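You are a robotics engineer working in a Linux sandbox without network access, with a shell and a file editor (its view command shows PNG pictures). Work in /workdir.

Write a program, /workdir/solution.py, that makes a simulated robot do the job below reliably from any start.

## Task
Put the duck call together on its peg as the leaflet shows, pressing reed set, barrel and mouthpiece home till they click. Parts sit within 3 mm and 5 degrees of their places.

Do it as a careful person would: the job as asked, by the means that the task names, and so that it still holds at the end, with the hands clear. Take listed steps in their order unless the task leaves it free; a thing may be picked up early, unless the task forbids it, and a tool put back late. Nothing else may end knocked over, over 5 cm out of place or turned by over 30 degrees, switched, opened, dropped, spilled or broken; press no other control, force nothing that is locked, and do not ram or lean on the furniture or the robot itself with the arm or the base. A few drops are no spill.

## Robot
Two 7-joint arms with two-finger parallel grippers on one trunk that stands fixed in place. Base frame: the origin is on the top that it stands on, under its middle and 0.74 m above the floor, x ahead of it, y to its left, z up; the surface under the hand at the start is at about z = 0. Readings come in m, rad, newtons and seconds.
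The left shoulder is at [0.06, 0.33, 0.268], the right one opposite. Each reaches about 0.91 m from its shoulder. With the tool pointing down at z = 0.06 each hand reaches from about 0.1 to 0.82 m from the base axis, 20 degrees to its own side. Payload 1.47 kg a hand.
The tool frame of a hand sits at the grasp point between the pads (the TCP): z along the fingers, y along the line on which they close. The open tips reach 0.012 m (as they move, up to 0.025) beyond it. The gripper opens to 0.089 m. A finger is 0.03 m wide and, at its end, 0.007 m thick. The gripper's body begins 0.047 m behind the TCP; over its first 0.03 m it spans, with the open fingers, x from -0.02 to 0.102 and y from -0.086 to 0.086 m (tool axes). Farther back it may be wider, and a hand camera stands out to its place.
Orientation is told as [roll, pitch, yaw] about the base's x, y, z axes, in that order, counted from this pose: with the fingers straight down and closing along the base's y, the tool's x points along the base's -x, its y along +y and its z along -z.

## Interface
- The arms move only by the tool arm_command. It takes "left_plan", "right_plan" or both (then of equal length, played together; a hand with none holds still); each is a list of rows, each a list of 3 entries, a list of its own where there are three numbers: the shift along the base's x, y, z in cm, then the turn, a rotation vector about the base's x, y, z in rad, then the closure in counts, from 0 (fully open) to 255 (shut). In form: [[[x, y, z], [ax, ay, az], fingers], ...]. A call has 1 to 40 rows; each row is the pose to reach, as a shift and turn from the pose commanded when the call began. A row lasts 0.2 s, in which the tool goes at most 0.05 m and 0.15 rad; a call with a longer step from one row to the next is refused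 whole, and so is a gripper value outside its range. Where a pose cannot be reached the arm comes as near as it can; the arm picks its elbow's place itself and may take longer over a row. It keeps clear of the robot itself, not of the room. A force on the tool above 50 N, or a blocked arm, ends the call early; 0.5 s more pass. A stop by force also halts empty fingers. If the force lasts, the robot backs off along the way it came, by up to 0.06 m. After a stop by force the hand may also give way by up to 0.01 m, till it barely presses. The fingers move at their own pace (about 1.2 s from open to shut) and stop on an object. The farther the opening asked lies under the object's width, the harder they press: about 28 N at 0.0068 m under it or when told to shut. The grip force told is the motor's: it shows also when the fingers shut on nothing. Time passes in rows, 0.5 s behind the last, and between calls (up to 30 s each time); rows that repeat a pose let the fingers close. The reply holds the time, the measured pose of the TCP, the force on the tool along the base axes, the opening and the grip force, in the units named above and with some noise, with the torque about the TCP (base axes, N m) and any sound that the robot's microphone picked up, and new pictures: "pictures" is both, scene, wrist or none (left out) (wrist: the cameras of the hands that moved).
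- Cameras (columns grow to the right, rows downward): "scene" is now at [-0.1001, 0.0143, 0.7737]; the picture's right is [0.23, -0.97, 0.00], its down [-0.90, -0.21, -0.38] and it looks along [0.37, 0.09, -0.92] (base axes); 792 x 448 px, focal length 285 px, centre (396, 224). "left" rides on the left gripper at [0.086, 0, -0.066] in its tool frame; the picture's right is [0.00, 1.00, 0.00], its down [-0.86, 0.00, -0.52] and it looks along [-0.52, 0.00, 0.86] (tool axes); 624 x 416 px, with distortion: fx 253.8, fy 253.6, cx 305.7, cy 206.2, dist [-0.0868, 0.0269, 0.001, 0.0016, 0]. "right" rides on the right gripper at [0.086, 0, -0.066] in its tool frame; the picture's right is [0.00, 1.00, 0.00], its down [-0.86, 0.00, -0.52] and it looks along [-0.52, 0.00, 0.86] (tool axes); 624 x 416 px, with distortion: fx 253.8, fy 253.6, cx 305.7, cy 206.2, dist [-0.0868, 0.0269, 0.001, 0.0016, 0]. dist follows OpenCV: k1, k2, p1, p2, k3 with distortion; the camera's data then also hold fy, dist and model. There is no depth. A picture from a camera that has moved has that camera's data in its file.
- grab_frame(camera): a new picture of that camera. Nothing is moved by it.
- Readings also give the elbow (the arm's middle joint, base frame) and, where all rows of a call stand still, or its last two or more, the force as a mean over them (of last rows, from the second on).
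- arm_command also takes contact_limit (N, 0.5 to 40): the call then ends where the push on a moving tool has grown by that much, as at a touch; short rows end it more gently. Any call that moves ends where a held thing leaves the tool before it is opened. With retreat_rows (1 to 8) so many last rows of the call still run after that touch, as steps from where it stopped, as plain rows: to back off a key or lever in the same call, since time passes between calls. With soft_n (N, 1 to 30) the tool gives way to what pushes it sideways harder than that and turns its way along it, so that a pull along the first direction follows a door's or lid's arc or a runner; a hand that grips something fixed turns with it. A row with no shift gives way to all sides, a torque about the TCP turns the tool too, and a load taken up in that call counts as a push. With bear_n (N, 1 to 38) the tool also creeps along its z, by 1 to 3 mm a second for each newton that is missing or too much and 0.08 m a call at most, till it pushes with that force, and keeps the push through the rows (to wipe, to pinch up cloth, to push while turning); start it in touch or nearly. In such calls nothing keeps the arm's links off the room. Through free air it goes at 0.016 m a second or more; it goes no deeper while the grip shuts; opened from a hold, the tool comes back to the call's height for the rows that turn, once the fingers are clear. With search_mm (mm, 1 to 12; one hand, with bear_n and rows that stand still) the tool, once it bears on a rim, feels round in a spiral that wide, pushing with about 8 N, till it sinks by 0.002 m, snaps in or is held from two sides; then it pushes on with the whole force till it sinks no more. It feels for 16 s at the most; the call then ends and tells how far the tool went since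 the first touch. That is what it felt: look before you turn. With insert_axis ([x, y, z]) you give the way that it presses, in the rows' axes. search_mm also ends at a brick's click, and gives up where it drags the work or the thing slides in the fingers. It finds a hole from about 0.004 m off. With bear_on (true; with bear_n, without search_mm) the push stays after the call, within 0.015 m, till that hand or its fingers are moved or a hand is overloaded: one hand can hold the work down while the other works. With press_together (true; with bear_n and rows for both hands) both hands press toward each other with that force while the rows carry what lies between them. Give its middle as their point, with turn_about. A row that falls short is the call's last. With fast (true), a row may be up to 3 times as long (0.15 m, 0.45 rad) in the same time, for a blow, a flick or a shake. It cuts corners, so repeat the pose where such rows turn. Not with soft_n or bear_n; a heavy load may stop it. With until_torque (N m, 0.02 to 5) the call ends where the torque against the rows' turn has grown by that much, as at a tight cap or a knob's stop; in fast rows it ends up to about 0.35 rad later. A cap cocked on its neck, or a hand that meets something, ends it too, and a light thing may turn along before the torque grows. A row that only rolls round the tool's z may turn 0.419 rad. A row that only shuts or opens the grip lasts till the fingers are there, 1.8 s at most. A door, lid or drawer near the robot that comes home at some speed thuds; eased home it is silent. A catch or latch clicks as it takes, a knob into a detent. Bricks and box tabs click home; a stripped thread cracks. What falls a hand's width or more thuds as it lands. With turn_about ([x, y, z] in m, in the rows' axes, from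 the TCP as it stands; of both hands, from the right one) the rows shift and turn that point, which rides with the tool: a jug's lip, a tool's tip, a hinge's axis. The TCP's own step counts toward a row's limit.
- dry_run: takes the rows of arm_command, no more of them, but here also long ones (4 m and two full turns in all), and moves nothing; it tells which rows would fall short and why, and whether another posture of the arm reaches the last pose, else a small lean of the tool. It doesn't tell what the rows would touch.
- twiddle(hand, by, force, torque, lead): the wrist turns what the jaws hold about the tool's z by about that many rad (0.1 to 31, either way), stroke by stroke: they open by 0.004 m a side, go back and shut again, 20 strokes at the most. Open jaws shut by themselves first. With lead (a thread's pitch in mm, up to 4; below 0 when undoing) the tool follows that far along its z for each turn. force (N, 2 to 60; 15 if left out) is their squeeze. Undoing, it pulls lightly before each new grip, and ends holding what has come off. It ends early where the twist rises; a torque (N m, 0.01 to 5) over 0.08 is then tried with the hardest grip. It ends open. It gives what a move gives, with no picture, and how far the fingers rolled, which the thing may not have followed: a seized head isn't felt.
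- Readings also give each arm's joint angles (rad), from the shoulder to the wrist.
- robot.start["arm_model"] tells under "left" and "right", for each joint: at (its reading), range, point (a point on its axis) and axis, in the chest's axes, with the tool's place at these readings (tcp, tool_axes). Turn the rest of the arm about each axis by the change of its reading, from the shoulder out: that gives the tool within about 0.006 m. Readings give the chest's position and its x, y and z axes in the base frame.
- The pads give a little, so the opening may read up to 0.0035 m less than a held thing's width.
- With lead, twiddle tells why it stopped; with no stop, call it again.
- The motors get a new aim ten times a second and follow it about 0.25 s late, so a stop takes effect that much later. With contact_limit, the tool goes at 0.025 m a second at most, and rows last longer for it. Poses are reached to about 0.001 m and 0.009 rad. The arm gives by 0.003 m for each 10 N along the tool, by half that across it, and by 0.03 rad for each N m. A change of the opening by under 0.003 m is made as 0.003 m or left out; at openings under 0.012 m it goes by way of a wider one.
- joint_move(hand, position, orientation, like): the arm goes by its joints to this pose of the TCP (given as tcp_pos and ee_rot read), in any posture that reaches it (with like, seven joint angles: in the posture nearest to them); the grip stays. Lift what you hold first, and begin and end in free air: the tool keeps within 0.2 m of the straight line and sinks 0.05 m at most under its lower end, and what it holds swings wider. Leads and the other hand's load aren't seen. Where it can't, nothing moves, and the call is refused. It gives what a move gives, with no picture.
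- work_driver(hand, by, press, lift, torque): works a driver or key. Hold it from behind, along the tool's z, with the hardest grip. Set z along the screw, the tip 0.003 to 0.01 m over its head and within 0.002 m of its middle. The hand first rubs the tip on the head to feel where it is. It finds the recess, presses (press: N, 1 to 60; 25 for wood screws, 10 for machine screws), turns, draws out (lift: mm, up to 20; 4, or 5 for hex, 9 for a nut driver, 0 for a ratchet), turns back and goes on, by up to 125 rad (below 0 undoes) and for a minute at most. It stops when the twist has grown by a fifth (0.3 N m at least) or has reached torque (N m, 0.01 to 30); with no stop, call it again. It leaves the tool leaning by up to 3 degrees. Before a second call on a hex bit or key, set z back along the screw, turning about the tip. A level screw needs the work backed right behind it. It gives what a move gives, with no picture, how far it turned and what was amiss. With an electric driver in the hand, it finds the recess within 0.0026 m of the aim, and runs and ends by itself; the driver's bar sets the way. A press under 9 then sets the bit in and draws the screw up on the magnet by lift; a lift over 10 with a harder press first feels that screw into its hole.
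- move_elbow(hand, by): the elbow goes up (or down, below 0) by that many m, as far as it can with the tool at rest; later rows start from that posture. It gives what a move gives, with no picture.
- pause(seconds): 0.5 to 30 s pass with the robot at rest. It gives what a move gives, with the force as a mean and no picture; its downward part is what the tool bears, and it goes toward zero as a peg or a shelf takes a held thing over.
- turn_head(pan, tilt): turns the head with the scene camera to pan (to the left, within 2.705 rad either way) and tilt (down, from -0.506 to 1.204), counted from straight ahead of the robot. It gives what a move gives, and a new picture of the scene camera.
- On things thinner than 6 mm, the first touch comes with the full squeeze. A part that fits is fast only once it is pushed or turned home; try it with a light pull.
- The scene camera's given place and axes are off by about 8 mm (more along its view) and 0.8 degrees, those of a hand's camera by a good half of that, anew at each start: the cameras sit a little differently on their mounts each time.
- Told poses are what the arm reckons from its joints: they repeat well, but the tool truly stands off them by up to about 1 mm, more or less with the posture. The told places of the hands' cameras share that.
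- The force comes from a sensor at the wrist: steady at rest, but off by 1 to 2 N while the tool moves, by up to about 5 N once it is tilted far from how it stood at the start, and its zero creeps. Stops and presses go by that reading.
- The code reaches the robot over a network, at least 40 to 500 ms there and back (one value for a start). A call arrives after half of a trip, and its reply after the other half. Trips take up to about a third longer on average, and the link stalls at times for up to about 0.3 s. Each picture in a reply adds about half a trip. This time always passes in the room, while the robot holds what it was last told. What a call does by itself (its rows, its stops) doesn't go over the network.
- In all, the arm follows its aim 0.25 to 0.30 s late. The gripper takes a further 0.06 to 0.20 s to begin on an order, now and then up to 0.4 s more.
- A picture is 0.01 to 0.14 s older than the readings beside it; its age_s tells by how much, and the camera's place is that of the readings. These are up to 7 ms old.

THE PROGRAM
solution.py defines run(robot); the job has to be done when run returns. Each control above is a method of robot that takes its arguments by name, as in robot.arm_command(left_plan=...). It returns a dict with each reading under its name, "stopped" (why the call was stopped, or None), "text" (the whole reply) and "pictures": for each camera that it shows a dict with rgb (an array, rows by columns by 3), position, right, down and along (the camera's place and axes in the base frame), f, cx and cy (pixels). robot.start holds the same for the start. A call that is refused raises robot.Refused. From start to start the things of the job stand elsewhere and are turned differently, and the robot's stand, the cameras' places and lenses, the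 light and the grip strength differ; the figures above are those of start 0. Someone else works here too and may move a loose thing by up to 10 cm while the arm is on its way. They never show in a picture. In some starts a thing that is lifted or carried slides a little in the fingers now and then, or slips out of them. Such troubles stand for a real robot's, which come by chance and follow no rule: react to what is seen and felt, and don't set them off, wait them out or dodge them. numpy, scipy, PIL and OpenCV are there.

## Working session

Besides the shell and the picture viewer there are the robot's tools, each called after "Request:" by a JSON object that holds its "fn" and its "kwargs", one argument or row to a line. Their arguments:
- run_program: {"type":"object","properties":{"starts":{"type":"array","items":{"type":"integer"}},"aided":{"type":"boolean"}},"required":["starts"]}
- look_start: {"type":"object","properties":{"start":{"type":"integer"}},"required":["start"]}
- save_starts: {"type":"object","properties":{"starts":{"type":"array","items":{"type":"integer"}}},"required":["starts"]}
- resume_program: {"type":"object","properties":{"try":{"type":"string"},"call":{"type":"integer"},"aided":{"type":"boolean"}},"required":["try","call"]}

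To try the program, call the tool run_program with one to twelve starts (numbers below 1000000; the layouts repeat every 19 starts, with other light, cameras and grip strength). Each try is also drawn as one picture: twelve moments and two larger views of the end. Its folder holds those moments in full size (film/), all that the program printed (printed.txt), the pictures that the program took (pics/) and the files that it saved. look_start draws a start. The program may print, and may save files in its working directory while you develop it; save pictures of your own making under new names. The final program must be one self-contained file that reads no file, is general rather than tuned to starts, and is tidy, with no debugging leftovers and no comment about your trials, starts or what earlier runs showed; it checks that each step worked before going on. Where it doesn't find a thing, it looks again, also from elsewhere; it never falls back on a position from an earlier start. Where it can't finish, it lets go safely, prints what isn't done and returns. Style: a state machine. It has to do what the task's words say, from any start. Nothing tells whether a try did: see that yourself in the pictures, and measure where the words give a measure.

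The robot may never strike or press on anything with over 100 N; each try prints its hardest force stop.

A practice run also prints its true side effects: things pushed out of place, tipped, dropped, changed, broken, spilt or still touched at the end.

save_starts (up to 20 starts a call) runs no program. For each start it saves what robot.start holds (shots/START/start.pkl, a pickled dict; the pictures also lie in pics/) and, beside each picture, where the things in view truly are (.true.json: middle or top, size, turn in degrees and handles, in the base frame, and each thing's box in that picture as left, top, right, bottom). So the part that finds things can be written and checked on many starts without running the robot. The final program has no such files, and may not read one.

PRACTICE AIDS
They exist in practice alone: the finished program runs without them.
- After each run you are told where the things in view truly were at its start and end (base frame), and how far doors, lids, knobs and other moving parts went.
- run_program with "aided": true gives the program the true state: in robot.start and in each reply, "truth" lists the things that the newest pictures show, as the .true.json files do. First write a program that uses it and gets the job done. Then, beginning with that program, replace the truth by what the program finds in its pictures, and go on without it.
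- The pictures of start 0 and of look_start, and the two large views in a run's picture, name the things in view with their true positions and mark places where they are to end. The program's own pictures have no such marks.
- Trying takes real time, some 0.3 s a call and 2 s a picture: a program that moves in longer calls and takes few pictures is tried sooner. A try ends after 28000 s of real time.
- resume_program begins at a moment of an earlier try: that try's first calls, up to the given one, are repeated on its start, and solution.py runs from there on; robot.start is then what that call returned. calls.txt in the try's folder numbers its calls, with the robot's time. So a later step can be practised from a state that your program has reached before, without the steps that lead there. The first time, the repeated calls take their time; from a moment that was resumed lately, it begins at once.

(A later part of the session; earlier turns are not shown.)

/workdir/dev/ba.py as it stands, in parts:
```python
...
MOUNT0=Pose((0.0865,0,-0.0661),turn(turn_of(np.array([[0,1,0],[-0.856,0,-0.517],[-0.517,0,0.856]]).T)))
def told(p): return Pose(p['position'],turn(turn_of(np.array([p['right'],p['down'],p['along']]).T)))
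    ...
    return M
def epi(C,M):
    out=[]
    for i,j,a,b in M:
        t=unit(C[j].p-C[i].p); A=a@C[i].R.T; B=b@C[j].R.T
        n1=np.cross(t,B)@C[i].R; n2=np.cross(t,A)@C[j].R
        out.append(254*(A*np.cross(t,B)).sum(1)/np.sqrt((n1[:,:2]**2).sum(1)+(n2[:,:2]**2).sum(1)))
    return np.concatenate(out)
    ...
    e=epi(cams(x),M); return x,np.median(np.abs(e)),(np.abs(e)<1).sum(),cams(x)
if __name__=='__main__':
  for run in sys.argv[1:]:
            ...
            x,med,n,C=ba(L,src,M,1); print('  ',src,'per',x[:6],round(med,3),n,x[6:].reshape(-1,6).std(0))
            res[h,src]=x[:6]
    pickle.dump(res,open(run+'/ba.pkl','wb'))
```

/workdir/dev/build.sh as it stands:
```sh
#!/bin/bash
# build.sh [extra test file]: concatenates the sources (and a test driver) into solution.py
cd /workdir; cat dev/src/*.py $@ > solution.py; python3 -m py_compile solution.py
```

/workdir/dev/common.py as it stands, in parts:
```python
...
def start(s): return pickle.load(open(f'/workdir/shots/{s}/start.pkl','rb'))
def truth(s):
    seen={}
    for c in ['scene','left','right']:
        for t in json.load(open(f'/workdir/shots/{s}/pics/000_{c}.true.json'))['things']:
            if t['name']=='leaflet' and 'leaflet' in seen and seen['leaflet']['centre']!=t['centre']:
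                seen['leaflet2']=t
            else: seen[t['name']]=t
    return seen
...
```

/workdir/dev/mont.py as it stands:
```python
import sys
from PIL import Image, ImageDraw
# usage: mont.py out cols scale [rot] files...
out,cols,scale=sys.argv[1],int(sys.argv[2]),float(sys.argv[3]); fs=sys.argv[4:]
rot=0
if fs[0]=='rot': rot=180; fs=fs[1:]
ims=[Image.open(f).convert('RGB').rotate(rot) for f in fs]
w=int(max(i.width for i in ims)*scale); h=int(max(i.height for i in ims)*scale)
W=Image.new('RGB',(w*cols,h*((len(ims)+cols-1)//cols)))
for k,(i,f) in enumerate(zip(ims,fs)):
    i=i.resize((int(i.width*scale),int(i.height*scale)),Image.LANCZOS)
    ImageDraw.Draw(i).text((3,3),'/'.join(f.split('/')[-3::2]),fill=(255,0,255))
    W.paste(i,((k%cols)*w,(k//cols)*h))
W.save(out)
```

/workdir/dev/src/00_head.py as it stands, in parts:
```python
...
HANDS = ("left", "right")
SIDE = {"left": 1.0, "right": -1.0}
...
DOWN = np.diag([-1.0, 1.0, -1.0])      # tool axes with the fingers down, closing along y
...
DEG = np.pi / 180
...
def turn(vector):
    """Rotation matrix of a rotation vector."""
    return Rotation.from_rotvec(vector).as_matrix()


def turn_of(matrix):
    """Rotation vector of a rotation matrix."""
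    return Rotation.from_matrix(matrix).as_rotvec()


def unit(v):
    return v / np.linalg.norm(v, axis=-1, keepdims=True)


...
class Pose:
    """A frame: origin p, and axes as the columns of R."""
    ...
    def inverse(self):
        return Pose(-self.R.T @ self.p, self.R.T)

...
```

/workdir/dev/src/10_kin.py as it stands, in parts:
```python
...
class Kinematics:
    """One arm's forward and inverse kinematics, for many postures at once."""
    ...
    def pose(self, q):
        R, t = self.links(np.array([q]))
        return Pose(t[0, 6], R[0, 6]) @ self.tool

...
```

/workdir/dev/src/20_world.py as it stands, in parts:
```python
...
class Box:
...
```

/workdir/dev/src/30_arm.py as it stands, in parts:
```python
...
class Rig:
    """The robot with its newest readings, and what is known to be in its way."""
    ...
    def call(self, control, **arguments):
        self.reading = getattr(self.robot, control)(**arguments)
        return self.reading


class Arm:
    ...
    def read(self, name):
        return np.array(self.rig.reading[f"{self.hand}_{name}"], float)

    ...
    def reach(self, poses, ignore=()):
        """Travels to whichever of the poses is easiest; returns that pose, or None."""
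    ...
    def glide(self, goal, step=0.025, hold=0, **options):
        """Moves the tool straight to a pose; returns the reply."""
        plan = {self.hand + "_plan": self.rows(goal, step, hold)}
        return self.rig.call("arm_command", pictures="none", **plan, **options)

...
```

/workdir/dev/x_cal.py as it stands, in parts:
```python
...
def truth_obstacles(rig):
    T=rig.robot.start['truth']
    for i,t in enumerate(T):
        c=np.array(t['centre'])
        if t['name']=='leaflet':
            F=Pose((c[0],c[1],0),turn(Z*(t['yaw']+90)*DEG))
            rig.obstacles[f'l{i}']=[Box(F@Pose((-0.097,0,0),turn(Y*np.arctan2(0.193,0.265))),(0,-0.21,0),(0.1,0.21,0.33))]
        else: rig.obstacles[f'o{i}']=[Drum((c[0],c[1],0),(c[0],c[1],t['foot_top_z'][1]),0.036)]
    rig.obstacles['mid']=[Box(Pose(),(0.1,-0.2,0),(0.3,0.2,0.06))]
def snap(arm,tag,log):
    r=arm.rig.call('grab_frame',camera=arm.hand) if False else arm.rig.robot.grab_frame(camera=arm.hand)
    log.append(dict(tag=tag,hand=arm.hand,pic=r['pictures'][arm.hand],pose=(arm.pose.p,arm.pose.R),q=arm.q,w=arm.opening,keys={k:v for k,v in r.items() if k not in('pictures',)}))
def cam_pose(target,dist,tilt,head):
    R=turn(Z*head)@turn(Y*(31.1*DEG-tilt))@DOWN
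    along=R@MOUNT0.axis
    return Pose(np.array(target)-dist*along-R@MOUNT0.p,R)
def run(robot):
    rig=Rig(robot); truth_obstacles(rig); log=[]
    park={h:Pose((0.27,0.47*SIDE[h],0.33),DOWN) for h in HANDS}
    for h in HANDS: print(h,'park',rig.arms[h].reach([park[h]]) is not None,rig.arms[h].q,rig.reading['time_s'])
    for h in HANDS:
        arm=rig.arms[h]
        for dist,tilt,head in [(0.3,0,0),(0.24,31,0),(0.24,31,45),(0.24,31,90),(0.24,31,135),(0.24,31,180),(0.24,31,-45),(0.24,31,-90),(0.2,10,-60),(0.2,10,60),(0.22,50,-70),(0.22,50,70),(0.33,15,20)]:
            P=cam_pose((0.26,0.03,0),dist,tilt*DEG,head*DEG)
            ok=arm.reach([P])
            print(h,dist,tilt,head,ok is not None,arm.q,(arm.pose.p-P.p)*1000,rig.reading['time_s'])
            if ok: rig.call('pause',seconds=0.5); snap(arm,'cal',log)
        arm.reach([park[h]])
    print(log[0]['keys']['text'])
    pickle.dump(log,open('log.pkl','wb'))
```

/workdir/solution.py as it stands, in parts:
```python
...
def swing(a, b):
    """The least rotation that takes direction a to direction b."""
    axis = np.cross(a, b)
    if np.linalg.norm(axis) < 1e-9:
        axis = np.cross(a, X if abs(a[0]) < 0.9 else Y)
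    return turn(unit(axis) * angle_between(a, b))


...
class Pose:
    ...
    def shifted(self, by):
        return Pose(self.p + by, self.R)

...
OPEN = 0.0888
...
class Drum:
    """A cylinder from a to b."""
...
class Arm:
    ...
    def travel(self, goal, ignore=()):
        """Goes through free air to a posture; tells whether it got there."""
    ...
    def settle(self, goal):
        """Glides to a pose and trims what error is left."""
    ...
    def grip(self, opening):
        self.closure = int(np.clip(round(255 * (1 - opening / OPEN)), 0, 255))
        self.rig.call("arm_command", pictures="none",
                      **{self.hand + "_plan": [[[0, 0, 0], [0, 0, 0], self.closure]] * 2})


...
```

```bash
cd /workdir; cat > dev/t1.py <<'EOF'
import sys; sys.path.insert(0,'dev')
from ba import *
exec(open('dev/src/10_kin.py').read())
log=pickle.load(open('runs/005_start0/log.pkl','rb')); d=start(0)
for e in log:
    T=Pose(*e['pose']); C=told(e['pic'])@MOUNT0.inverse(); F=Kinematics(d,e['hand']).pose(e['q'])
    print(e['hand'],'cam-tcp',(C.p-T.p)*1e3,turn_of(C.R@T.R.T)*1e3,'fk-tcp',(F.p-T.p)*1e3,turn_of(F.R@T.R.T)*1e3,T.p, e['pic']['age_s'])
print(log[0]['keys'].keys())
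EOF
python3 dev/t1.py
```

```text
left cam-tcp [-0.549  0.46   0.231] [ 1.7   -0.467  1.7  ] fk-tcp [ 0.095  0.014 -0.559] [ 0.937 -1.244 -0.259] [0.3   0.03  0.199] 0.031
left cam-tcp [-0.417  0.27   0.449] [ 1.621 -0.248  2.36 ] fk-tcp [-0.063 -0.119 -0.1  ] [ 0.75  -0.532  0.416] [0.223 0.03  0.14 ] 0.045
left cam-tcp [-0.715  0.561  0.131] [ 1.157 -1.73   0.719] fk-tcp [ 0.202 -0.047  0.117] [-0.321 -1.953  0.44 ] [0.234 0.004 0.14 ] 0.041
left cam-tcp [-0.703  0.307  0.472] [1.139 0.094 0.541] fk-tcp [ 0.454  0.11  -0.201] [-0.313 -0.194  0.213] [ 0.26  -0.007  0.139] 0.039
left cam-tcp [-0.447  0.34   0.339] [0.955 0.124 1.245] fk-tcp [ 0.577  0.557 -0.372] [ 0.729 -0.193 -0.306] [0.286 0.004 0.14 ] 0.024
left cam-tcp [-0.464  0.095  0.422] [ 2.103 -0.054  0.863] fk-tcp [-0.24   0.27  -0.547] [ 1.753  0.407 -0.787] [0.297 0.03  0.14 ] 0.042
left cam-tcp [-0.28   0.488  0.312] [ 1.583 -0.129  0.645] fk-tcp [ 0.049  0.317 -0.202] [ 2.214 -0.686 -0.379] [0.234 0.057 0.139] 0.047
left cam-tcp [-0.09   0.041  0.086] [-0.364  0.736  0.723] fk-tcp [ 0.621  0.216 -0.114] [-0.362  0.187 -0.276] [0.26  0.067 0.139] 0.025
left cam-tcp [-0.797  0.241  0.182] [ 1.438  0.399 -0.174] fk-tcp [-0.286 -0.421 -0.094] [ 0.307 -0.616 -1.861] [0.271 0.011 0.104] 0.044
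left cam-tcp [-0.5    0.558  0.177] [ 1.815 -0.811  1.968] fk-tcp [ 0.98   0.442 -0.245] [-0.117 -1.497  2.481] [0.271 0.049 0.104] 0.048
left cam-tcp [-0.318  0.402  0.418] [0.407 1.199 1.808] fk-tcp [ 0.67   0.349 -0.178] [-0.128  1.268  1.874] [0.238 0.091 0.107] 0.027
left cam-tcp [-0.475  0.511  0.378] [0.886 0.305 0.66 ] fk-tcp [ 0.135 -0.067 -0.074] [-1.134 -0.118 -1.152] [ 0.238 -0.032  0.107] 0.044
left cam-tcp [-0.17   0.299  0.372] [1.755 0.017 0.694] fk-tcp [-0.113 -0.037 -0.299] [ 1.569  0.619 -2.107] [0.241 0.023 0.231] 0.046
right cam-tcp [-1.09   0.094  0.216] [ 1.188 -0.067  1.034] fk-tcp [-0.189 -0.163  0.339] [ 0.047 -0.811  0.634] [0.3   0.03  0.198] 0.031
right cam-tcp [-1.164  0.534 -0.113] [1.006 0.468 1.604] fk-tcp [-0.495  0.603  0.239] [-0.168 -0.418  2.279] [0.223 0.03  0.139] 0.032
right cam-tcp [-1.202  0.211  0.288] [1.407 0.404 0.994] fk-tcp [ 0.195 -0.298 -0.046] [-1.073  0.27   0.699] [0.234 0.004 0.139] 0.05
right cam-tcp [-1.142  0.569  0.321] [1.554 1.221 0.88 ] fk-tcp [-0.347 -0.143 -0.294] [-0.068  1.45  -0.635] [ 0.26  -0.008  0.139] 0.028
right cam-tcp [-1.277  0.514  0.181] [ 0.237  0.42  -0.106] fk-tcp [-0.001  0.264  0.054] [-1.504 -0.824  0.004] [0.286 0.004 0.139] 0.047
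right cam-tcp [-0.992  0.163  0.029] [ 1.408 -0.141  1.416] fk-tcp [-0.137 -0.107  0.025] [-0.24   0.193  1.132] [0.297 0.03  0.139] 0.035
right cam-tcp [-1.286  0.426 -0.223] [ 1.258 -0.431  1.537] fk-tcp [-0.076  0.114  0.148] [ 0.205 -1.968  2.465] [0.234 0.057 0.14 ] 0.03
right cam-tcp [-1.026 -0.023  0.131] [1.639 0.369 0.801] fk-tcp [-0.23  -0.61  -0.127] [-0.163  0.59  -0.148] [0.26  0.068 0.139] 0.035
right cam-tcp [-0.745  0.151  0.057] [ 1.355 -1.037  1.478] fk-tcp [ 0.074  0.065 -0.076] [ 0.356 -2.205  2.345] [0.271 0.01  0.104] 0.042
right cam-tcp [-1.123  0.501 -0.075] [1.332 0.154 1.534] fk-tcp [-0.542  0.007 -0.301] [-0.294  0.901  1.878] [0.271 0.049 0.104] 0.028
right cam-tcp [-0.729  0.143 -0.011] [1.59  1.501 0.171] fk-tcp [ 0.28  -0.129  0.104] [ 0.635  0.655 -1.314] [0.238 0.092 0.107] 0.045
right cam-tcp [-1.088  0.584  0.121] [ 1.266  0.235 -0.16 ] fk-tcp [0.281 0.544 0.193] [ 0.489 -0.568 -1.252] [ 0.238 -0.031  0.107] 0.023
right cam-tcp [-0.927  0.53   0.102] [1.479 1.071 0.097] fk-tcp [-0.077  0.244  0.105] [0.891 0.469 0.771] [0.24  0.023 0.231] 0.034
dict_keys(['stopped', 'text', 'taken', 'truth'])
```

```bash
cd /workdir; python3 - <<'EOF'
s=open('dev/ba.py').read()
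a=s.index("def epi("); 
s=s[:a]+'''def pack(M):
    return (np.concatenate([[i]*len(a) for i,j,a,b in M]),np.concatenate([[j]*len(a) for i,j,a,b in M]),np.vstack([m[2] for m in M]),np.vstack([m[3] for m in M]))
def epi(C,M,depth=False):
    I,J,a,b=M; P=np.array([c.p for c in C]); R=np.array([c.R for c in C])
    t=unit(P[J]-P[I]); A=np.einsum('nab,nb->na',R[I],a); B=np.einsum('nab,nb->na',R[J],b)
    if depth:
        n=np.cross(A,B); s=(np.cross(P[J]-P[I],B)*n).sum(1)/(n*n).sum(1); return P[I]+s[:,None]*A,s
    n1=np.einsum('na,nab->nb',np.cross(t,B),R[I]); n2=np.einsum('na,nab->nb',np.cross(t,A),R[J])
    return 254*(A*np.cross(t,B)).sum(1)/np.sqrt((n1[:,:2]**2).sum(1)+(n2[:,:2]**2).sum(1))
def ba(L,src,M,per=0):
    T=[Pose(*e['pose']) if src=='tcp' else told(e['pic'])@MOUNT0.inverse() for e in L]
    def cams(x):
        m=Pose(MOUNT0.p+x[:3]*1e-3,turn(x[3:6]*DEG)@MOUNT0.R)
        if len(x)>6: return [Pose(t.p+x[6+6*i:9+6*i]*1e-3,turn(x[9+6*i:12+6*i]*DEG)@t.R)@m for i,t in enumerate(T)]
        return [t@m for t in T]
    x=np.zeros(6); M0=pack(M)
    for sc in (4,1.5,0.5):
        Xw,s=epi(cams(x),M0,True); k=(np.abs(epi(cams(x),M0))<3*sc)&(s>0.08)&(Xw[:,2]>-0.04)&(s<1); M=[m[k] for m in M0]
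        x=least_squares(lambda x:epi(cams(x),M),x,loss='cauchy',f_scale=sc).x
    if per:
        pri=np.tile([1/0.2]*3+[1/0.04]*3,len(L))
        x=least_squares(lambda x:np.r_[(lambda e:0.5*np.sign(e)*np.sqrt(np.log1p((e/0.5)**2)))(epi(cams(x),M)),0.4*x[6:]*pri],np.r_[x,np.zeros(6*len(L))],max_nfev=15).x
    e=epi(cams(x),M); Xw,s=epi(cams(x),M,True); tz=Xw[np.abs(Xw[:,2])<0.004,2]
    return x,np.median(np.abs(e)),((np.abs(e)<1).sum(),'table z',np.median(tz)*1e3,len(tz)),cams(x)
'''+s[s.index("if __name__"):]
s=s.replace("res[h,src]=x[:6]","res[h,src]=x[:6]; res[h,src,'cams']=[(c.p,c.R) for c in C]")
open('dev/ba.py','w').write(s)
EOF
time python3 dev/ba.py runs/005_start0
```

```text
runs/005_start0 left told mount mean [ 0.095  0.149 -0.234 -0.006 -0.022 -0.066] std [0.374 0.396 0.209 0.057 0.058 0.043]
   tcp [-2.469  1.192  8.127 -0.045 -0.249 -0.279] 0.417 (np.int64(662), 'table z', np.float64(-0.4806635641178836), 429)
   tcp per [-1.931  1.404  7.041  0.012 -0.235 -0.321] 0.254 (np.int64(714), 'table z', np.float64(-0.37518877742047374), 432) [0.227 0.149 0.137 0.025 0.027 0.023]
   cam [-2.097  1.019  7.839 -0.04  -0.24  -0.327] 0.395 (np.int64(692), 'table z', np.float64(-0.3581349295122549), 438)
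   cam per [-1.669  1.459  6.758  0.016 -0.22  -0.253] 0.24 (np.int64(721), 'table z', np.float64(-0.14220137020698465), 438) [0.144 0.167 0.143 0.025 0.021 0.019]
runs/005_start0 right told mount mean [ 0.203  0.156 -0.012 -0.027  0.005 -0.057] std [0.748 0.768 0.196 0.049 0.058 0.039]
   tcp [ 4.072  0.164  0.752  0.09  -0.144 -0.33 ] 0.326 (np.int64(615), 'table z', np.float64(0.07983363766876639), 320)
   tcp per [ 3.684  0.135  1.348  0.08  -0.11  -0.307] 0.253 (np.int64(623), 'table z', np.float64(-0.19344923431763306), 328) [0.091 0.093 0.094 0.016 0.015 0.025]
   cam [ 4.233  0.393  1.331  0.081 -0.188 -0.143] 0.313 (np.int64(610), 'table z', np.float64(-0.21206162380532634), 323)
   cam per [ 3.963  0.245  1.344  0.081 -0.128 -0.194] 0.251 (np.int64(626), 'table z', np.float64(-0.23020118778166454), 325) [0.088 0.081 0.122 0.018 0.014 0.017]
real	0m3.415s
user	0m5.519s
sys	0m0.224s
```

```bash
cd /workdir; python3 - <<'EOF'
s=open('dev/x_cal.py').read()
s=s[:s.index("def run(robot)")]
s=s.replace("    rig.obstacles['mid']=[Box(Pose(),(0.1,-0.2,0),(0.3,0.2,0.06))]\n","""    rig.obstacles['mid']=[Box(Pose(),(0.15,-0.2,0),(0.3,0.2,0.055))]
    rig.obstacles['walls']=[Box(Pose(),(-0.3,0.42,0),(1,1,0.17)),Box(Pose(),(-0.3,-1,0),(1,-0.5,0.27)),Box(Pose(),(0.43,0.3,0),(1,1,0.27))]
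""")
open('dev/x_base.py','w').write(s)
open('dev/x_cal.py','w').write('''
def run(robot):
    rig=Rig(robot); truth_obstacles(rig); log=[]; T=robot.start['truth']
    rng=np.random.default_rng(int(1e4*robot.start['left_tcp_pos'][0]))
    park={h:Pose((0.27,0.45*SIDE[h],0.36),DOWN) for h in HANDS}
    for h in HANDS:
        a=rig.arms[h]; a.glide(Pose((a.pose.p[0]-0.04,a.pose.p[1],0.36),DOWN))
    for h in HANDS: print(h,'park',rig.arms[h].reach([park[h]]) is not None)
    for h in HANDS:
        arm=rig.arms[h]; s=SIDE[h]
        def shot(poses,tag):
            if arm.reach(poses): rig.call('pause',seconds=0.5); snap(arm,tag,log); log[-1]['truth']=T
            else: print('no',h,tag)
        shot([cam_pose((0.29,0.08*s,0),0.36,0,0)],'survey')
        for dist,tilt,head in [(0.24,31,0),(0.24,31,60),(0.24,31,120),(0.24,31,180),(0.2,10,60),(0.22,50,70),(0.25,5,0),(0.24,40,-30)]:
            shot([cam_pose((0.27,0.02,0),dist,tilt*DEG,s*head*DEG)],'cal')
        for t in T:
            if t['name'] in('call insert','brass band','reed set','call barrel','mouthpiece') and t['centre'][1]*s>0:
                c=np.array(t['centre']); top=t['foot_top_z'][1]; a0=rng.uniform(-3,3)
                shot([Pose((c[0],c[1],top+0.05),turn(Z*(a0+k))@DOWN) for k in (0,0.8,1.6,2.4,3.2,4,4.8,5.6)],t['name'])
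                shot([cam_pose(c,0.19,8*DEG,a0+k) for k in (0,0.8,1.6,2.4,3.2,4,4.8,5.6)],t['name'])
        arm.reach([park[h]])
    pickle.dump(log,open('log.pkl','wb'))
''')
EOF
dev/build.sh dev/x_base.py dev/x_cal.py
```

```text
(no output)
```

Request:
{"fn": "run_program", "kwargs": {
  "starts": [1,2,3,4,5,6,7,8,9,10,11,12],
  "aided": true
}}

```text
start 1: the program ran to its end; ended at 151 s after 92 calls; force stops 0; side effects: none; picture: runs/006_start1/film.png
truly, at the start (base frame, m): call insert middle [0.367, -0.016, 0.032], turned -129.0 degrees; brass band middle [0.306, -0.171, 0.006], turned 126.0 degrees; reed set middle [0.228, 0.2, 0.008], turned 70.0 degrees; call barrel middle [0.339, 0.207, 0.016], turned -98.0 degrees; mouthpiece middle [0.175, 0.098, 0.014], turned -151.0 degrees; leaflet middle [0.53, -0.167, 0.133], turned -92.0 degrees; pump cover middle [0.27, 0.56, 0.139], turned -90.0 degrees; leaflet middle [0.539, 0.56, 0.133], turned -90.0 degrees; new impeller middle [0.23, 0.39, 0.012], turned -90.0 degrees
truly, at the end (base frame, m): call insert middle [0.367, -0.016, 0.032], turned -129.0 degrees; brass band middle [0.306, -0.171, 0.006], turned 126.0 degrees; reed set middle [0.228, 0.2, 0.008], turned 70.0 degrees; call barrel middle [0.339, 0.207, 0.016], turned -98.0 degrees; mouthpiece middle [0.175, 0.098, 0.014], turned -151.0 degrees; pump cover middle [0.27, 0.56, 0.139], turned -90.0 degrees; leaflet middle [0.539, 0.56, 0.133], turned -90.0 degrees
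left park True
right park True
no left reed set
no right brass band

start 2: the program ran to its end; ended at 166 s after 91 calls; force stops 0; side effects: none; picture: runs/006_start2/film.png
truly, at the start (base frame, m): call insert middle [0.289, -0.114, 0.032], turned -78.0 degrees; brass band middle [0.186, 0.124, 0.006], turned 25.0 degrees; reed set middle [0.259, 0.109, 0.008], turned 175.0 degrees; call barrel middle [0.367, -0.171, 0.016], turned 53.0 degrees; mouthpiece middle [0.382, 0.243, 0.014], turned 164.0 degrees; leaflet middle [0.539, -0.079, 0.133], turned -86.0 degrees; new impeller middle [0.23, 0.39, 0.012], turned -90.0 degrees; pump cover middle [0.27, 0.56, 0.139], turned -90.0 degrees; leaflet middle [0.539, 0.56, 0.133], turned -90.0 degrees
truly, at the end (base frame, m): call insert middle [0.289, -0.114, 0.032], turned -78.0 degrees; brass band middle [0.186, 0.124, 0.006], turned 25.0 degrees; reed set middle [0.259, 0.109, 0.008], turned 175.0 degrees; call barrel middle [0.367, -0.171, 0.016], turned 53.0 degrees; mouthpiece middle [0.382, 0.243, 0.014], turned 164.0 degrees; pump cover middle [0.27, 0.56, 0.139], turned -90.0 degrees; new impeller middle [0.23, 0.39, 0.012], turned -90.0 degrees; leaflet middle [0.539, 0.56, 0.133], turned -90.0 degrees
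left park True
right park True
no left brass band
no left reed set

start 3: the program ran to its end; ended at 132 s after 94 calls; force stops 0; side effects: none; picture: runs/006_start3/film.png
truly, at the start (base frame, m): call insert middle [0.106, -0.091, 0.032], turned 5.0 degrees; brass band middle [0.306, 0.079, 0.006], turned -165.0 degrees; reed set middle [0.258, -0.023, 0.008], turned -163.0 degrees; call barrel middle [0.105, 0.129, 0.016], turned -63.0 degrees; mouthpiece middle [0.204, 0.174, 0.014], turned 22.0 degrees; leaflet middle [0.479, 0.136, 0.133], turned -101.0 degrees
truly, at the end (base frame, m): call insert middle [0.106, -0.091, 0.032], turned 5.0 degrees; brass band middle [0.306, 0.079, 0.006], turned -165.0 degrees; reed set middle [0.258, -0.023, 0.008], turned -163.0 degrees; call barrel middle [0.121, 0.218, 0.016], turned -80.0 degrees; mouthpiece middle [0.204, 0.174, 0.014], turned 22.0 degrees; pump cover middle [0.22, 0.66, 0.139], turned -90.0 degrees; leaflet middle [0.489, 0.66, 0.133], turned -90.0 degrees; leaflet middle [0.14, -0.711, 0.133], turned 0.0 degrees
left park True
right park True
no left brass band
no right reed set

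start 4: the program ran to its end; ended at 139 s after 95 calls; force stops 0; side effects: none; picture: runs/006_start4/film.png
truly, at the start (base frame, m): call insert middle [0.081, -0.106, 0.032], turned -109.0 degrees; brass band middle [0.249, -0.319, 0.006], turned 155.0 degrees; reed set middle [0.164, 0.038, 0.008], turned -165.0 degrees; call barrel middle [0.295, -0.063, 0.016], turned 105.0 degrees; mouthpiece middle [0.205, 0.125, 0.014], turned 8.0 degrees; leaflet middle [0.505, -0.022, 0.133], turned -86.0 degrees
truly, at the end (base frame, m): call insert middle [0.081, -0.106, 0.032], turned -109.0 degrees; brass band middle [0.249, -0.319, 0.006], turned 155.0 degrees; reed set middle [0.164, 0.038, 0.008], turned -165.0 degrees; call barrel middle [0.295, -0.063, 0.016], turned 105.0 degrees; mouthpiece middle [0.205, 0.125, 0.014], turned 8.0 degrees; pump cover middle [0.22, 0.51, 0.139], turned -90.0 degrees; leaflet middle [0.489, 0.51, 0.133], turned -90.0 degrees; new impeller middle [0.18, 0.34, 0.012], turned -90.0 degrees; scrap tray middle [0.27, 0.71, 0.011], turned -90.0 degrees
left park True
right park True
no left reed set
no right brass band

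start 5: the program ran to its end; ended at 130 s after 94 calls; force stops 0; side effects: none; picture: runs/006_start5/film.png
truly, at the start (base frame, m): call insert middle [0.289, 0.029, 0.032], turned 110.0 degrees; brass band middle [0.357, -0.131, 0.006], turned -74.0 degrees; reed set middle [0.222, -0.12, 0.008], turned -70.0 degrees; call barrel middle [0.093, -0.104, 0.016], turned 151.0 degrees; mouthpiece middle [0.274, 0.195, 0.014], turned -79.0 degrees; leaflet middle [0.528, -0.138, 0.133], turned -91.0 degrees
truly, at the end (base frame, m): call insert middle [0.289, 0.029, 0.032], turned 110.0 degrees; brass band middle [0.357, -0.131, 0.006], turned -74.0 degrees; reed set middle [0.222, -0.12, 0.008], turned -70.0 degrees; call barrel middle [0.093, -0.104, 0.016], turned 151.0 degrees; mouthpiece middle [0.274, 0.195, 0.014], turned -79.0 degrees; pump cover middle [0.27, 0.56, 0.139], turned -90.0 degrees; new impeller middle [0.23, 0.39, 0.012], turned -90.0 degrees; leaflet middle [0.539, 0.56, 0.133], turned -90.0 degrees
left park True
right park True
no right reed set

start 6: the program ran to its end; ended at 140 s after 95 calls; force stops 0; side effects: none; picture: runs/006_start6/film.png
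truly, at the start (base frame, m): call insert middle [0.161, 0.129, 0.032], turned 133.0 degrees; brass band middle [0.215, -0.111, 0.006], turned 164.0 degrees; reed set middle [0.058, 0.088, 0.008], turned 156.0 degrees; call barrel middle [0.271, 0.252, 0.016], turned -89.0 degrees; mouthpiece middle [0.118, 0.017, 0.014], turned 110.0 degrees; leaflet middle [0.458, -0.018, 0.133], turned -78.0 degrees; pump cover middle [0.22, 0.61, 0.139], turned -90.0 degrees; new impeller middle [0.18, 0.44, 0.012], turned -90.0 degrees; leaflet middle [0.489, 0.61, 0.133], turned -90.0 degrees
truly, at the end (base frame, m): call insert middle [0.161, 0.129, 0.032], turned 133.0 degrees; brass band middle [0.215, -0.111, 0.006], turned 164.0 degrees; reed set middle [0.058, 0.088, 0.008], turned 156.0 degrees; call barrel middle [0.271, 0.252, 0.016], turned -89.0 degrees; mouthpiece middle [0.118, 0.017, 0.014], turned 110.0 degrees; pump cover middle [0.22, 0.61, 0.139], turned -90.0 degrees; leaflet middle [0.489, 0.61, 0.133], turned -90.0 degrees; leaflet middle [0.14, -0.761, 0.133], turned 0.0 degrees
left park True
right park True
no right brass band

start 7: the program ran to its end; ended at 124 s after 92 calls; force stops 0; side effects: none; picture: runs/006_start7/film.png
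truly, at the start (base frame, m): call insert middle [0.152, -0.013, 0.032], turned 42.0 degrees; brass band middle [0.069, -0.077, 0.006], turned -145.0 degrees; reed set middle [0.294, -0.123, 0.008], turned -128.0 degrees; call barrel middle [0.379, -0.072, 0.016], turned -144.0 degrees; mouthpiece middle [0.193, -0.149, 0.014], turned -16.0 degrees; leaflet middle [0.558, -0.064, 0.133], turned -84.0 degrees
truly, at the end (base frame, m): call insert middle [0.152, -0.013, 0.032], turned 42.0 degrees; brass band middle [0.069, -0.077, 0.006], turned -145.0 degrees; reed set middle [0.294, -0.123, 0.008], turned -128.0 degrees; call barrel middle [0.379, -0.072, 0.016], turned -144.0 degrees; mouthpiece middle [0.193, -0.149, 0.014], turned -16.0 degrees; pump cover middle [0.27, 0.56, 0.139], turned -90.0 degrees; leaflet middle [0.539, 0.56, 0.133], turned -90.0 degrees
left park True
right park True
no right brass band
no right reed set

start 8: the program ran to its end; ended at 142 s after 95 calls; force stops 0; side effects: none; picture: runs/006_start8/film.png
truly, at the start (base frame, m): call insert middle [0.23, -0.2, 0.032], turned 112.0 degrees; brass band middle [0.079, -0.099, 0.006], turned -151.0 degrees; reed set middle [0.172, -0.087, 0.008], turned 47.0 degrees; call barrel middle [0.157, 0.086, 0.016], turned 50.0 degrees; mouthpiece middle [0.317, 0.001, 0.014], turned -19.0 degrees; leaflet middle [0.553, 0.04, 0.133], turned -87.0 degrees
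truly, at the end (base frame, m): call insert middle [0.23, -0.2, 0.032], turned 112.0 degrees; brass band middle [0.079, -0.099, 0.006], turned -151.0 degrees; reed set middle [0.172, -0.087, 0.008], turned 47.0 degrees; call barrel middle [0.157, 0.086, 0.016], turned 50.0 degrees; mouthpiece middle [0.317, 0.001, 0.014], turned -19.0 degrees; pump cover middle [0.27, 0.56, 0.139], turned -90.0 degrees; leaflet middle [0.539, 0.56, 0.133], turned -90.0 degrees
left park True
right park True
no right reed set

start 9: the program ran to its end; ended at 129 s after 92 calls; force stops 0; side effects: none; picture: runs/006_start9/film.png
truly, at the start (base frame, m): call insert middle [0.326, -0.07, 0.032], turned -104.0 degrees; brass band middle [0.216, -0.331, 0.006], turned -81.0 degrees; reed set middle [0.173, -0.101, 0.008], turned 49.0 degrees; call barrel middle [0.22, -0.212, 0.016], turned 13.0 degrees; mouthpiece middle [0.269, 0.043, 0.014], turned 77.0 degrees; leaflet middle [0.49, -0.014, 0.133], turned -90.0 degrees
truly, at the end (base frame, m): call insert middle [0.326, -0.07, 0.032], turned -104.0 degrees; brass band middle [0.216, -0.331, 0.006], turned -81.0 degrees; reed set middle [0.173, -0.101, 0.008], turned 49.0 degrees; call barrel middle [0.22, -0.212, 0.016], turned 13.0 degrees; mouthpiece middle [0.269, 0.043, 0.014], turned 77.0 degrees; pump cover middle [0.27, 0.51, 0.139], turned -90.0 degrees; new impeller middle [0.23, 0.34, 0.012], turned -90.0 degrees; leaflet middle [0.539, 0.51, 0.133], turned -90.0 degrees; scrap tray middle [0.32, 0.71, 0.011], turned -90.0 degrees
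left park True
right park True
no right brass band
no right reed set

start 10: the program ran to its end; ended at 131 s after 91 calls; force stops 0; side effects: none; picture: runs/006_start10/film.png
truly, at the start (base frame, m): call insert middle [0.312, -0.106, 0.032], turned -176.0 degrees; brass band middle [0.229, -0.083, 0.006], turned 86.0 degrees; reed set middle [0.188, -0.018, 0.008], turned -35.0 degrees; call barrel middle [0.213, 0.173, 0.016], turned 89.0 degrees; mouthpiece middle [0.08, 0.124, 0.014], turned 71.0 degrees; leaflet middle [0.541, -0.008, 0.133], turned -81.0 degrees; new impeller middle [0.23, 0.44, 0.012], turned -90.0 degrees
truly, at the end (base frame, m): call insert middle [0.312, -0.106, 0.032], turned -176.0 degrees; brass band middle [0.229, -0.083, 0.006], turned 86.0 degrees; reed set middle [0.188, -0.018, 0.008], turned -35.0 degrees; call barrel middle [0.213, 0.173, 0.016], turned 89.0 degrees; mouthpiece middle [0.08, 0.124, 0.014], turned 71.0 degrees; pump cover middle [0.27, 0.61, 0.139], turned -90.0 degrees; leaflet middle [0.539, 0.61, 0.133], turned -90.0 degrees; leaflet middle [0.19, -0.761, 0.133], turned 0.0 degrees
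left park True
right park True
no right brass band
no right reed set

start 11: the program ran to its end; ended at 139 s after 93 calls; force stops 0; side effects: none; picture: runs/006_start11/film.png
truly, at the start (base frame, m): call insert middle [0.176, 0.201, 0.032], turned -162.0 degrees; brass band middle [0.126, -0.01, 0.006], turned -96.0 degrees; reed set middle [0.212, 0.024, 0.008], turned -103.0 degrees; call barrel middle [0.31, -0.21, 0.016], turned 130.0 degrees; mouthpiece middle [0.204, -0.108, 0.014], turned -167.0 degrees; leaflet middle [0.496, -0.02, 0.133], turned -84.0 degrees
truly, at the end (base frame, m): call insert middle [0.176, 0.201, 0.032], turned -162.0 degrees; brass band middle [0.126, -0.01, 0.006], turned -96.0 degrees; reed set middle [0.212, 0.024, 0.008], turned -103.0 degrees; call barrel middle [0.368, -0.285, 0.016], turned 95.0 degrees; mouthpiece middle [0.204, -0.108, 0.014], turned -167.0 degrees; pump cover middle [0.27, 0.56, 0.139], turned -90.0 degrees; leaflet middle [0.539, 0.56, 0.133], turned -90.0 degrees
left park True
right park True
no left reed set
no right brass band

start 12: the program ran to its end; ended at 142 s after 96 calls; force stops 0; side effects: none; picture: runs/006_start12/film.png
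truly, at the start (base frame, m): call insert middle [0.296, -0.187, 0.032], turned 161.0 degrees; brass band middle [0.225, -0.172, 0.006], turned -158.0 degrees; reed set middle [0.09, 0.034, 0.008], turned -64.0 degrees; call barrel middle [0.119, -0.046, 0.016], turned 62.0 degrees; mouthpiece middle [0.259, 0.042, 0.014], turned 170.0 degrees; leaflet middle [0.523, -0.162, 0.133], turned -106.0 degrees
truly, at the end (base frame, m): call insert middle [0.278, -0.136, 0.032], turned 165.0 degrees; brass band middle [0.225, -0.172, 0.006], turned -158.0 degrees; reed set middle [0.09, 0.034, 0.008], turned -64.0 degrees; call barrel middle [0.119, -0.046, 0.016], turned 62.0 degrees; mouthpiece middle [0.259, 0.042, 0.014], turned 170.0 degrees; pump cover middle [0.27, 0.56, 0.139], turned -90.0 degrees; leaflet middle [0.539, 0.56, 0.133], turned -90.0 degrees
left park True
right park True
no right brass band
```

```bash
cd /workdir
cat > dev/x_geo.py <<'EOF'
def run(robot):
    rig=Rig(robot); truth_obstacles(rig); log=[]; T={t['name']:t for t in robot.start['truth']}
    rig.obstacles['mid']=[Box(Pose((0.209,0.009,0)),(-0.04,-0.055,0),(0.04,0.055,0.02)),Drum((0.209,0.009,0),(0.209,0.009,0.055),0.008),Drum((0.261,0.133,0),(0.261,0.133,0.02),0.03)]
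    for k in [k for k in rig.obstacles if k[0]=='o']: rig.obstacles[k][0].radius=0.022
    park={h:Pose((0.27,0.45*SIDE[h],0.36),DOWN) for h in HANDS}
    for h in HANDS: rig.arms[h].reach([park[h]])
    L,Rr=rig.arms['left'],rig.arms['right']
    def shot(arm,poses,tag):
        if arm.reach(poses): rig.call('pause',seconds=0.5); snap(arm,tag,log)
        else: print('no',tag)
    A=np.arange(0,6.28,0.4)
    shot(Rr,[cam_pose((0.212,-0.217,0.035),0.125,72*DEG,a) for a in A],'insert')
    shot(Rr,[cam_pose((0.212,-0.217,0.063),0.135,0,a) for a in A],'insert')
    shot(Rr,[cam_pose((0.209,0.009,0.03),0.13,72*DEG,a) for a in A],'peg')
    shot(Rr,[cam_pose((0.209,0.009,0.05),0.14,0,a) for a in A],'peg')
    Rr.reach([park['right']])
    shot(L,[cam_pose((0.313,0.252,0.02),0.115,70*DEG,a) for a in A],'mouth')
    shot(L,[cam_pose((0.313,0.252,0.028),0.14,0,a) for a in A],'mouth')
    shot(L,[cam_pose((0.224,0.238,0.016),0.155,0,a) for a in A],'barrel')
    shot(L,[cam_pose((0.191,0.151,0.008),0.155,0,a) for a in A],'reed')
    shot(L,[cam_pose((0.191,0.151,0.008),0.11,65*DEG,a) for a in (43*DEG,223*DEG)],'reed')
    shot(L,[cam_pose((0.068,0.06,0.008),0.14,40*DEG,a) for a in A],'band')
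    shot(L,[cam_pose((0.068,0.06,0.008),0.19,5*DEG,a) for a in A],'band')
    def show(hold,view,name,c,z,yaws,lying):
        c=np.array(c)
        rig.obstacles={k:v for k,v in rig.obstacles.items() if not(k[0]=='o' and np.hypot(*(v[0].middle-c)[:2])<0.01)}
        hold.grip(0.055)
        P=hold.reach([Pose((c[0],c[1],z+0.07),turn(Z*a)@DOWN) for a in yaws])
        if P is None: print('cannot',name); return
        hold.settle(P.shifted(-0.07*Z)); hold.grip(0); print(name,hold.opening,hold.read('gripper_force'),hold.pose.p)
        hold.glide(P); snap(hold,name+' held',log); back=hold.q; s=SIDE[hold.hand]
        H=Pose((0.27,0.03*s,0.27),turn(X*-s*60*DEG)@turn(Z*-s*90*DEG)@DOWN)
        print(hold.reach([H]) is not None)
        mid=hold.pose((0,0,0.015))
        dirs=[-hold.pose.axis] if not lying else [-hold.pose.axis,unit(hold.pose.R@(1,0,-0.45)),unit(hold.pose.R@(1,0,-0.1))]
        for d in dirs:
            Rs=[turn(d*a)@swing(MOUNT0.axis,d) for a in A]
            shot(view,[Pose(mid-dist*d-R@MOUNT0.p,R) for R in Rs for dist in ([0.17] if not lying else [0.19])],name+' shown')
        view.reach([park[view.hand]])
        hold.travel(back); hold.glide(P.shifted(-0.069*Z)); hold.grip(0.055); hold.glide(P); hold.grip(OPEN)
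    show(L,Rr,'mouth',(0.313,0.252,0),0.036,A,False)
    show(L,Rr,'barrel',(0.224,0.238,0),0.028,[-31*DEG],True)
    show(L,Rr,'reed',(0.191,0.151,0),0.0265,[-47*DEG],True)
    L.reach([park['left']])
    show(Rr,L,'insert',(0.212,-0.217,0),0.06,A,False)
    pickle.dump(log,open('log.pkl','wb'))
EOF
dev/build.sh dev/x_base.py dev/x_geo.py
```

```text
(no output)
```

Request:
{"fn": "run_program", "kwargs": {
  "starts": [0],
  "aided": true
}}

```text
start 0: the program ran to its end; ended at 262 s after 147 calls; force stops 0; side effects: none; picture: runs/007_start0/film.png
truly, at the start (base frame, m): call insert middle [0.212, -0.217, 0.032], turned -142.0 degrees; brass band middle [0.068, 0.06, 0.006], turned 17.0 degrees; reed set middle [0.191, 0.151, 0.008], turned 43.0 degrees; call barrel middle [0.224, 0.238, 0.016], turned -121.0 degrees; mouthpiece middle [0.313, 0.252, 0.014], turned 105.0 degrees; leaflet middle [0.506, 0.007, 0.133], turned -107.0 degrees; pump cover middle [0.22, 0.61, 0.139], turned -90.0 degrees; new impeller middle [0.18, 0.44, 0.012], turned -90.0 degrees; leaflet middle [0.489, 0.61, 0.133], turned -90.0 degrees
truly, at the end (base frame, m): call insert middle [0.212, -0.22, 0.032], turned -147.0 degrees; brass band middle [0.068, 0.06, 0.006], turned 17.0 degrees; reed set middle [0.192, 0.151, 0.008], turned 43.0 degrees; call barrel middle [0.256, 0.449, 0.016], turned -80.0 degrees; mouthpiece middle [0.32, 0.322, 0.014], turned 105.0 degrees; pump cover middle [0.22, 0.61, 0.139], turned -90.0 degrees; leaflet middle [0.506, 0.007, 0.133], turned -107.0 degrees; leaflet middle [0.489, 0.61, 0.133], turned -90.0 degrees
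mouth 0.0 20.8 [0.313  0.2525 0.0358]
True
barrel 0.0335 27.7 [0.2234 0.2384 0.028 ]
True
reed 0.0155 27.8 [0.191  0.1511 0.0262]
True
insert 0.0285 28.7 [ 0.2118 -0.217   0.0607]
True
```

```bash
cd /workdir; cat > dev/t1.py <<'EOF'
import sys; sys.path.insert(0,'dev')
from ba import *
log=pickle.load(open('runs/007_start0/log.pkl','rb'))
print([(i,e['tag'],e['hand'],e['w']) for i,e in enumerate(log)])
ims=[]
for e in log:
    im=e['pic']['rgb']
    if 'held' in e['tag']: c=im[196:416,196:416]
    else: c=im[96:316,196:416]
    c=cv2.resize((255*(c/255.)**0.7).astype(np.uint8),(330,330),interpolation=cv2.INTER_CUBIC); cv2.putText(c,e['tag'],(3,15),0,0.5,(255,0,255)); ims.append(c)
while len(ims)%6: ims.append(0*ims[0])
cv2.imwrite('view/a.png',np.vstack([np.hstack(ims[i:i+6]) for i in range(0,len(ims),6)])[:,:,::-1])
EOF
python3 dev/t1.py
```

```text
[(0, 'insert', 'right', 0.0887), (1, 'insert', 'right', 0.0887), (2, 'peg', 'right', 0.0887), (3, 'peg', 'right', 0.0887), (4, 'mouth', 'left', 0.0887), (5, 'mouth', 'left', 0.0887), (6, 'barrel', 'left', 0.0887), (7, 'reed', 'left', 0.0887), (8, 'reed', 'left', 0.0887), (9, 'band', 'left', 0.0887), (10, 'band', 'left', 0.0887), (11, 'mouth held', 'left', 0.0), (12, 'mouth shown', 'right', 0.0887), (13, 'barrel held', 'left', 0.0008), (14, 'barrel shown', 'right', 0.0887), (15, 'barrel shown', 'right', 0.0887), (16, 'barrel shown', 'right', 0.0887), (17, 'reed held', 'left', 0.0155), (18, 'reed shown', 'right', 0.0887), (19, 'reed shown', 'right', 0.0887), (20, 'reed shown', 'right', 0.0887), (21, 'insert held', 'right', 0.0285), (22, 'insert shown', 'left', 0.0887)]
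```

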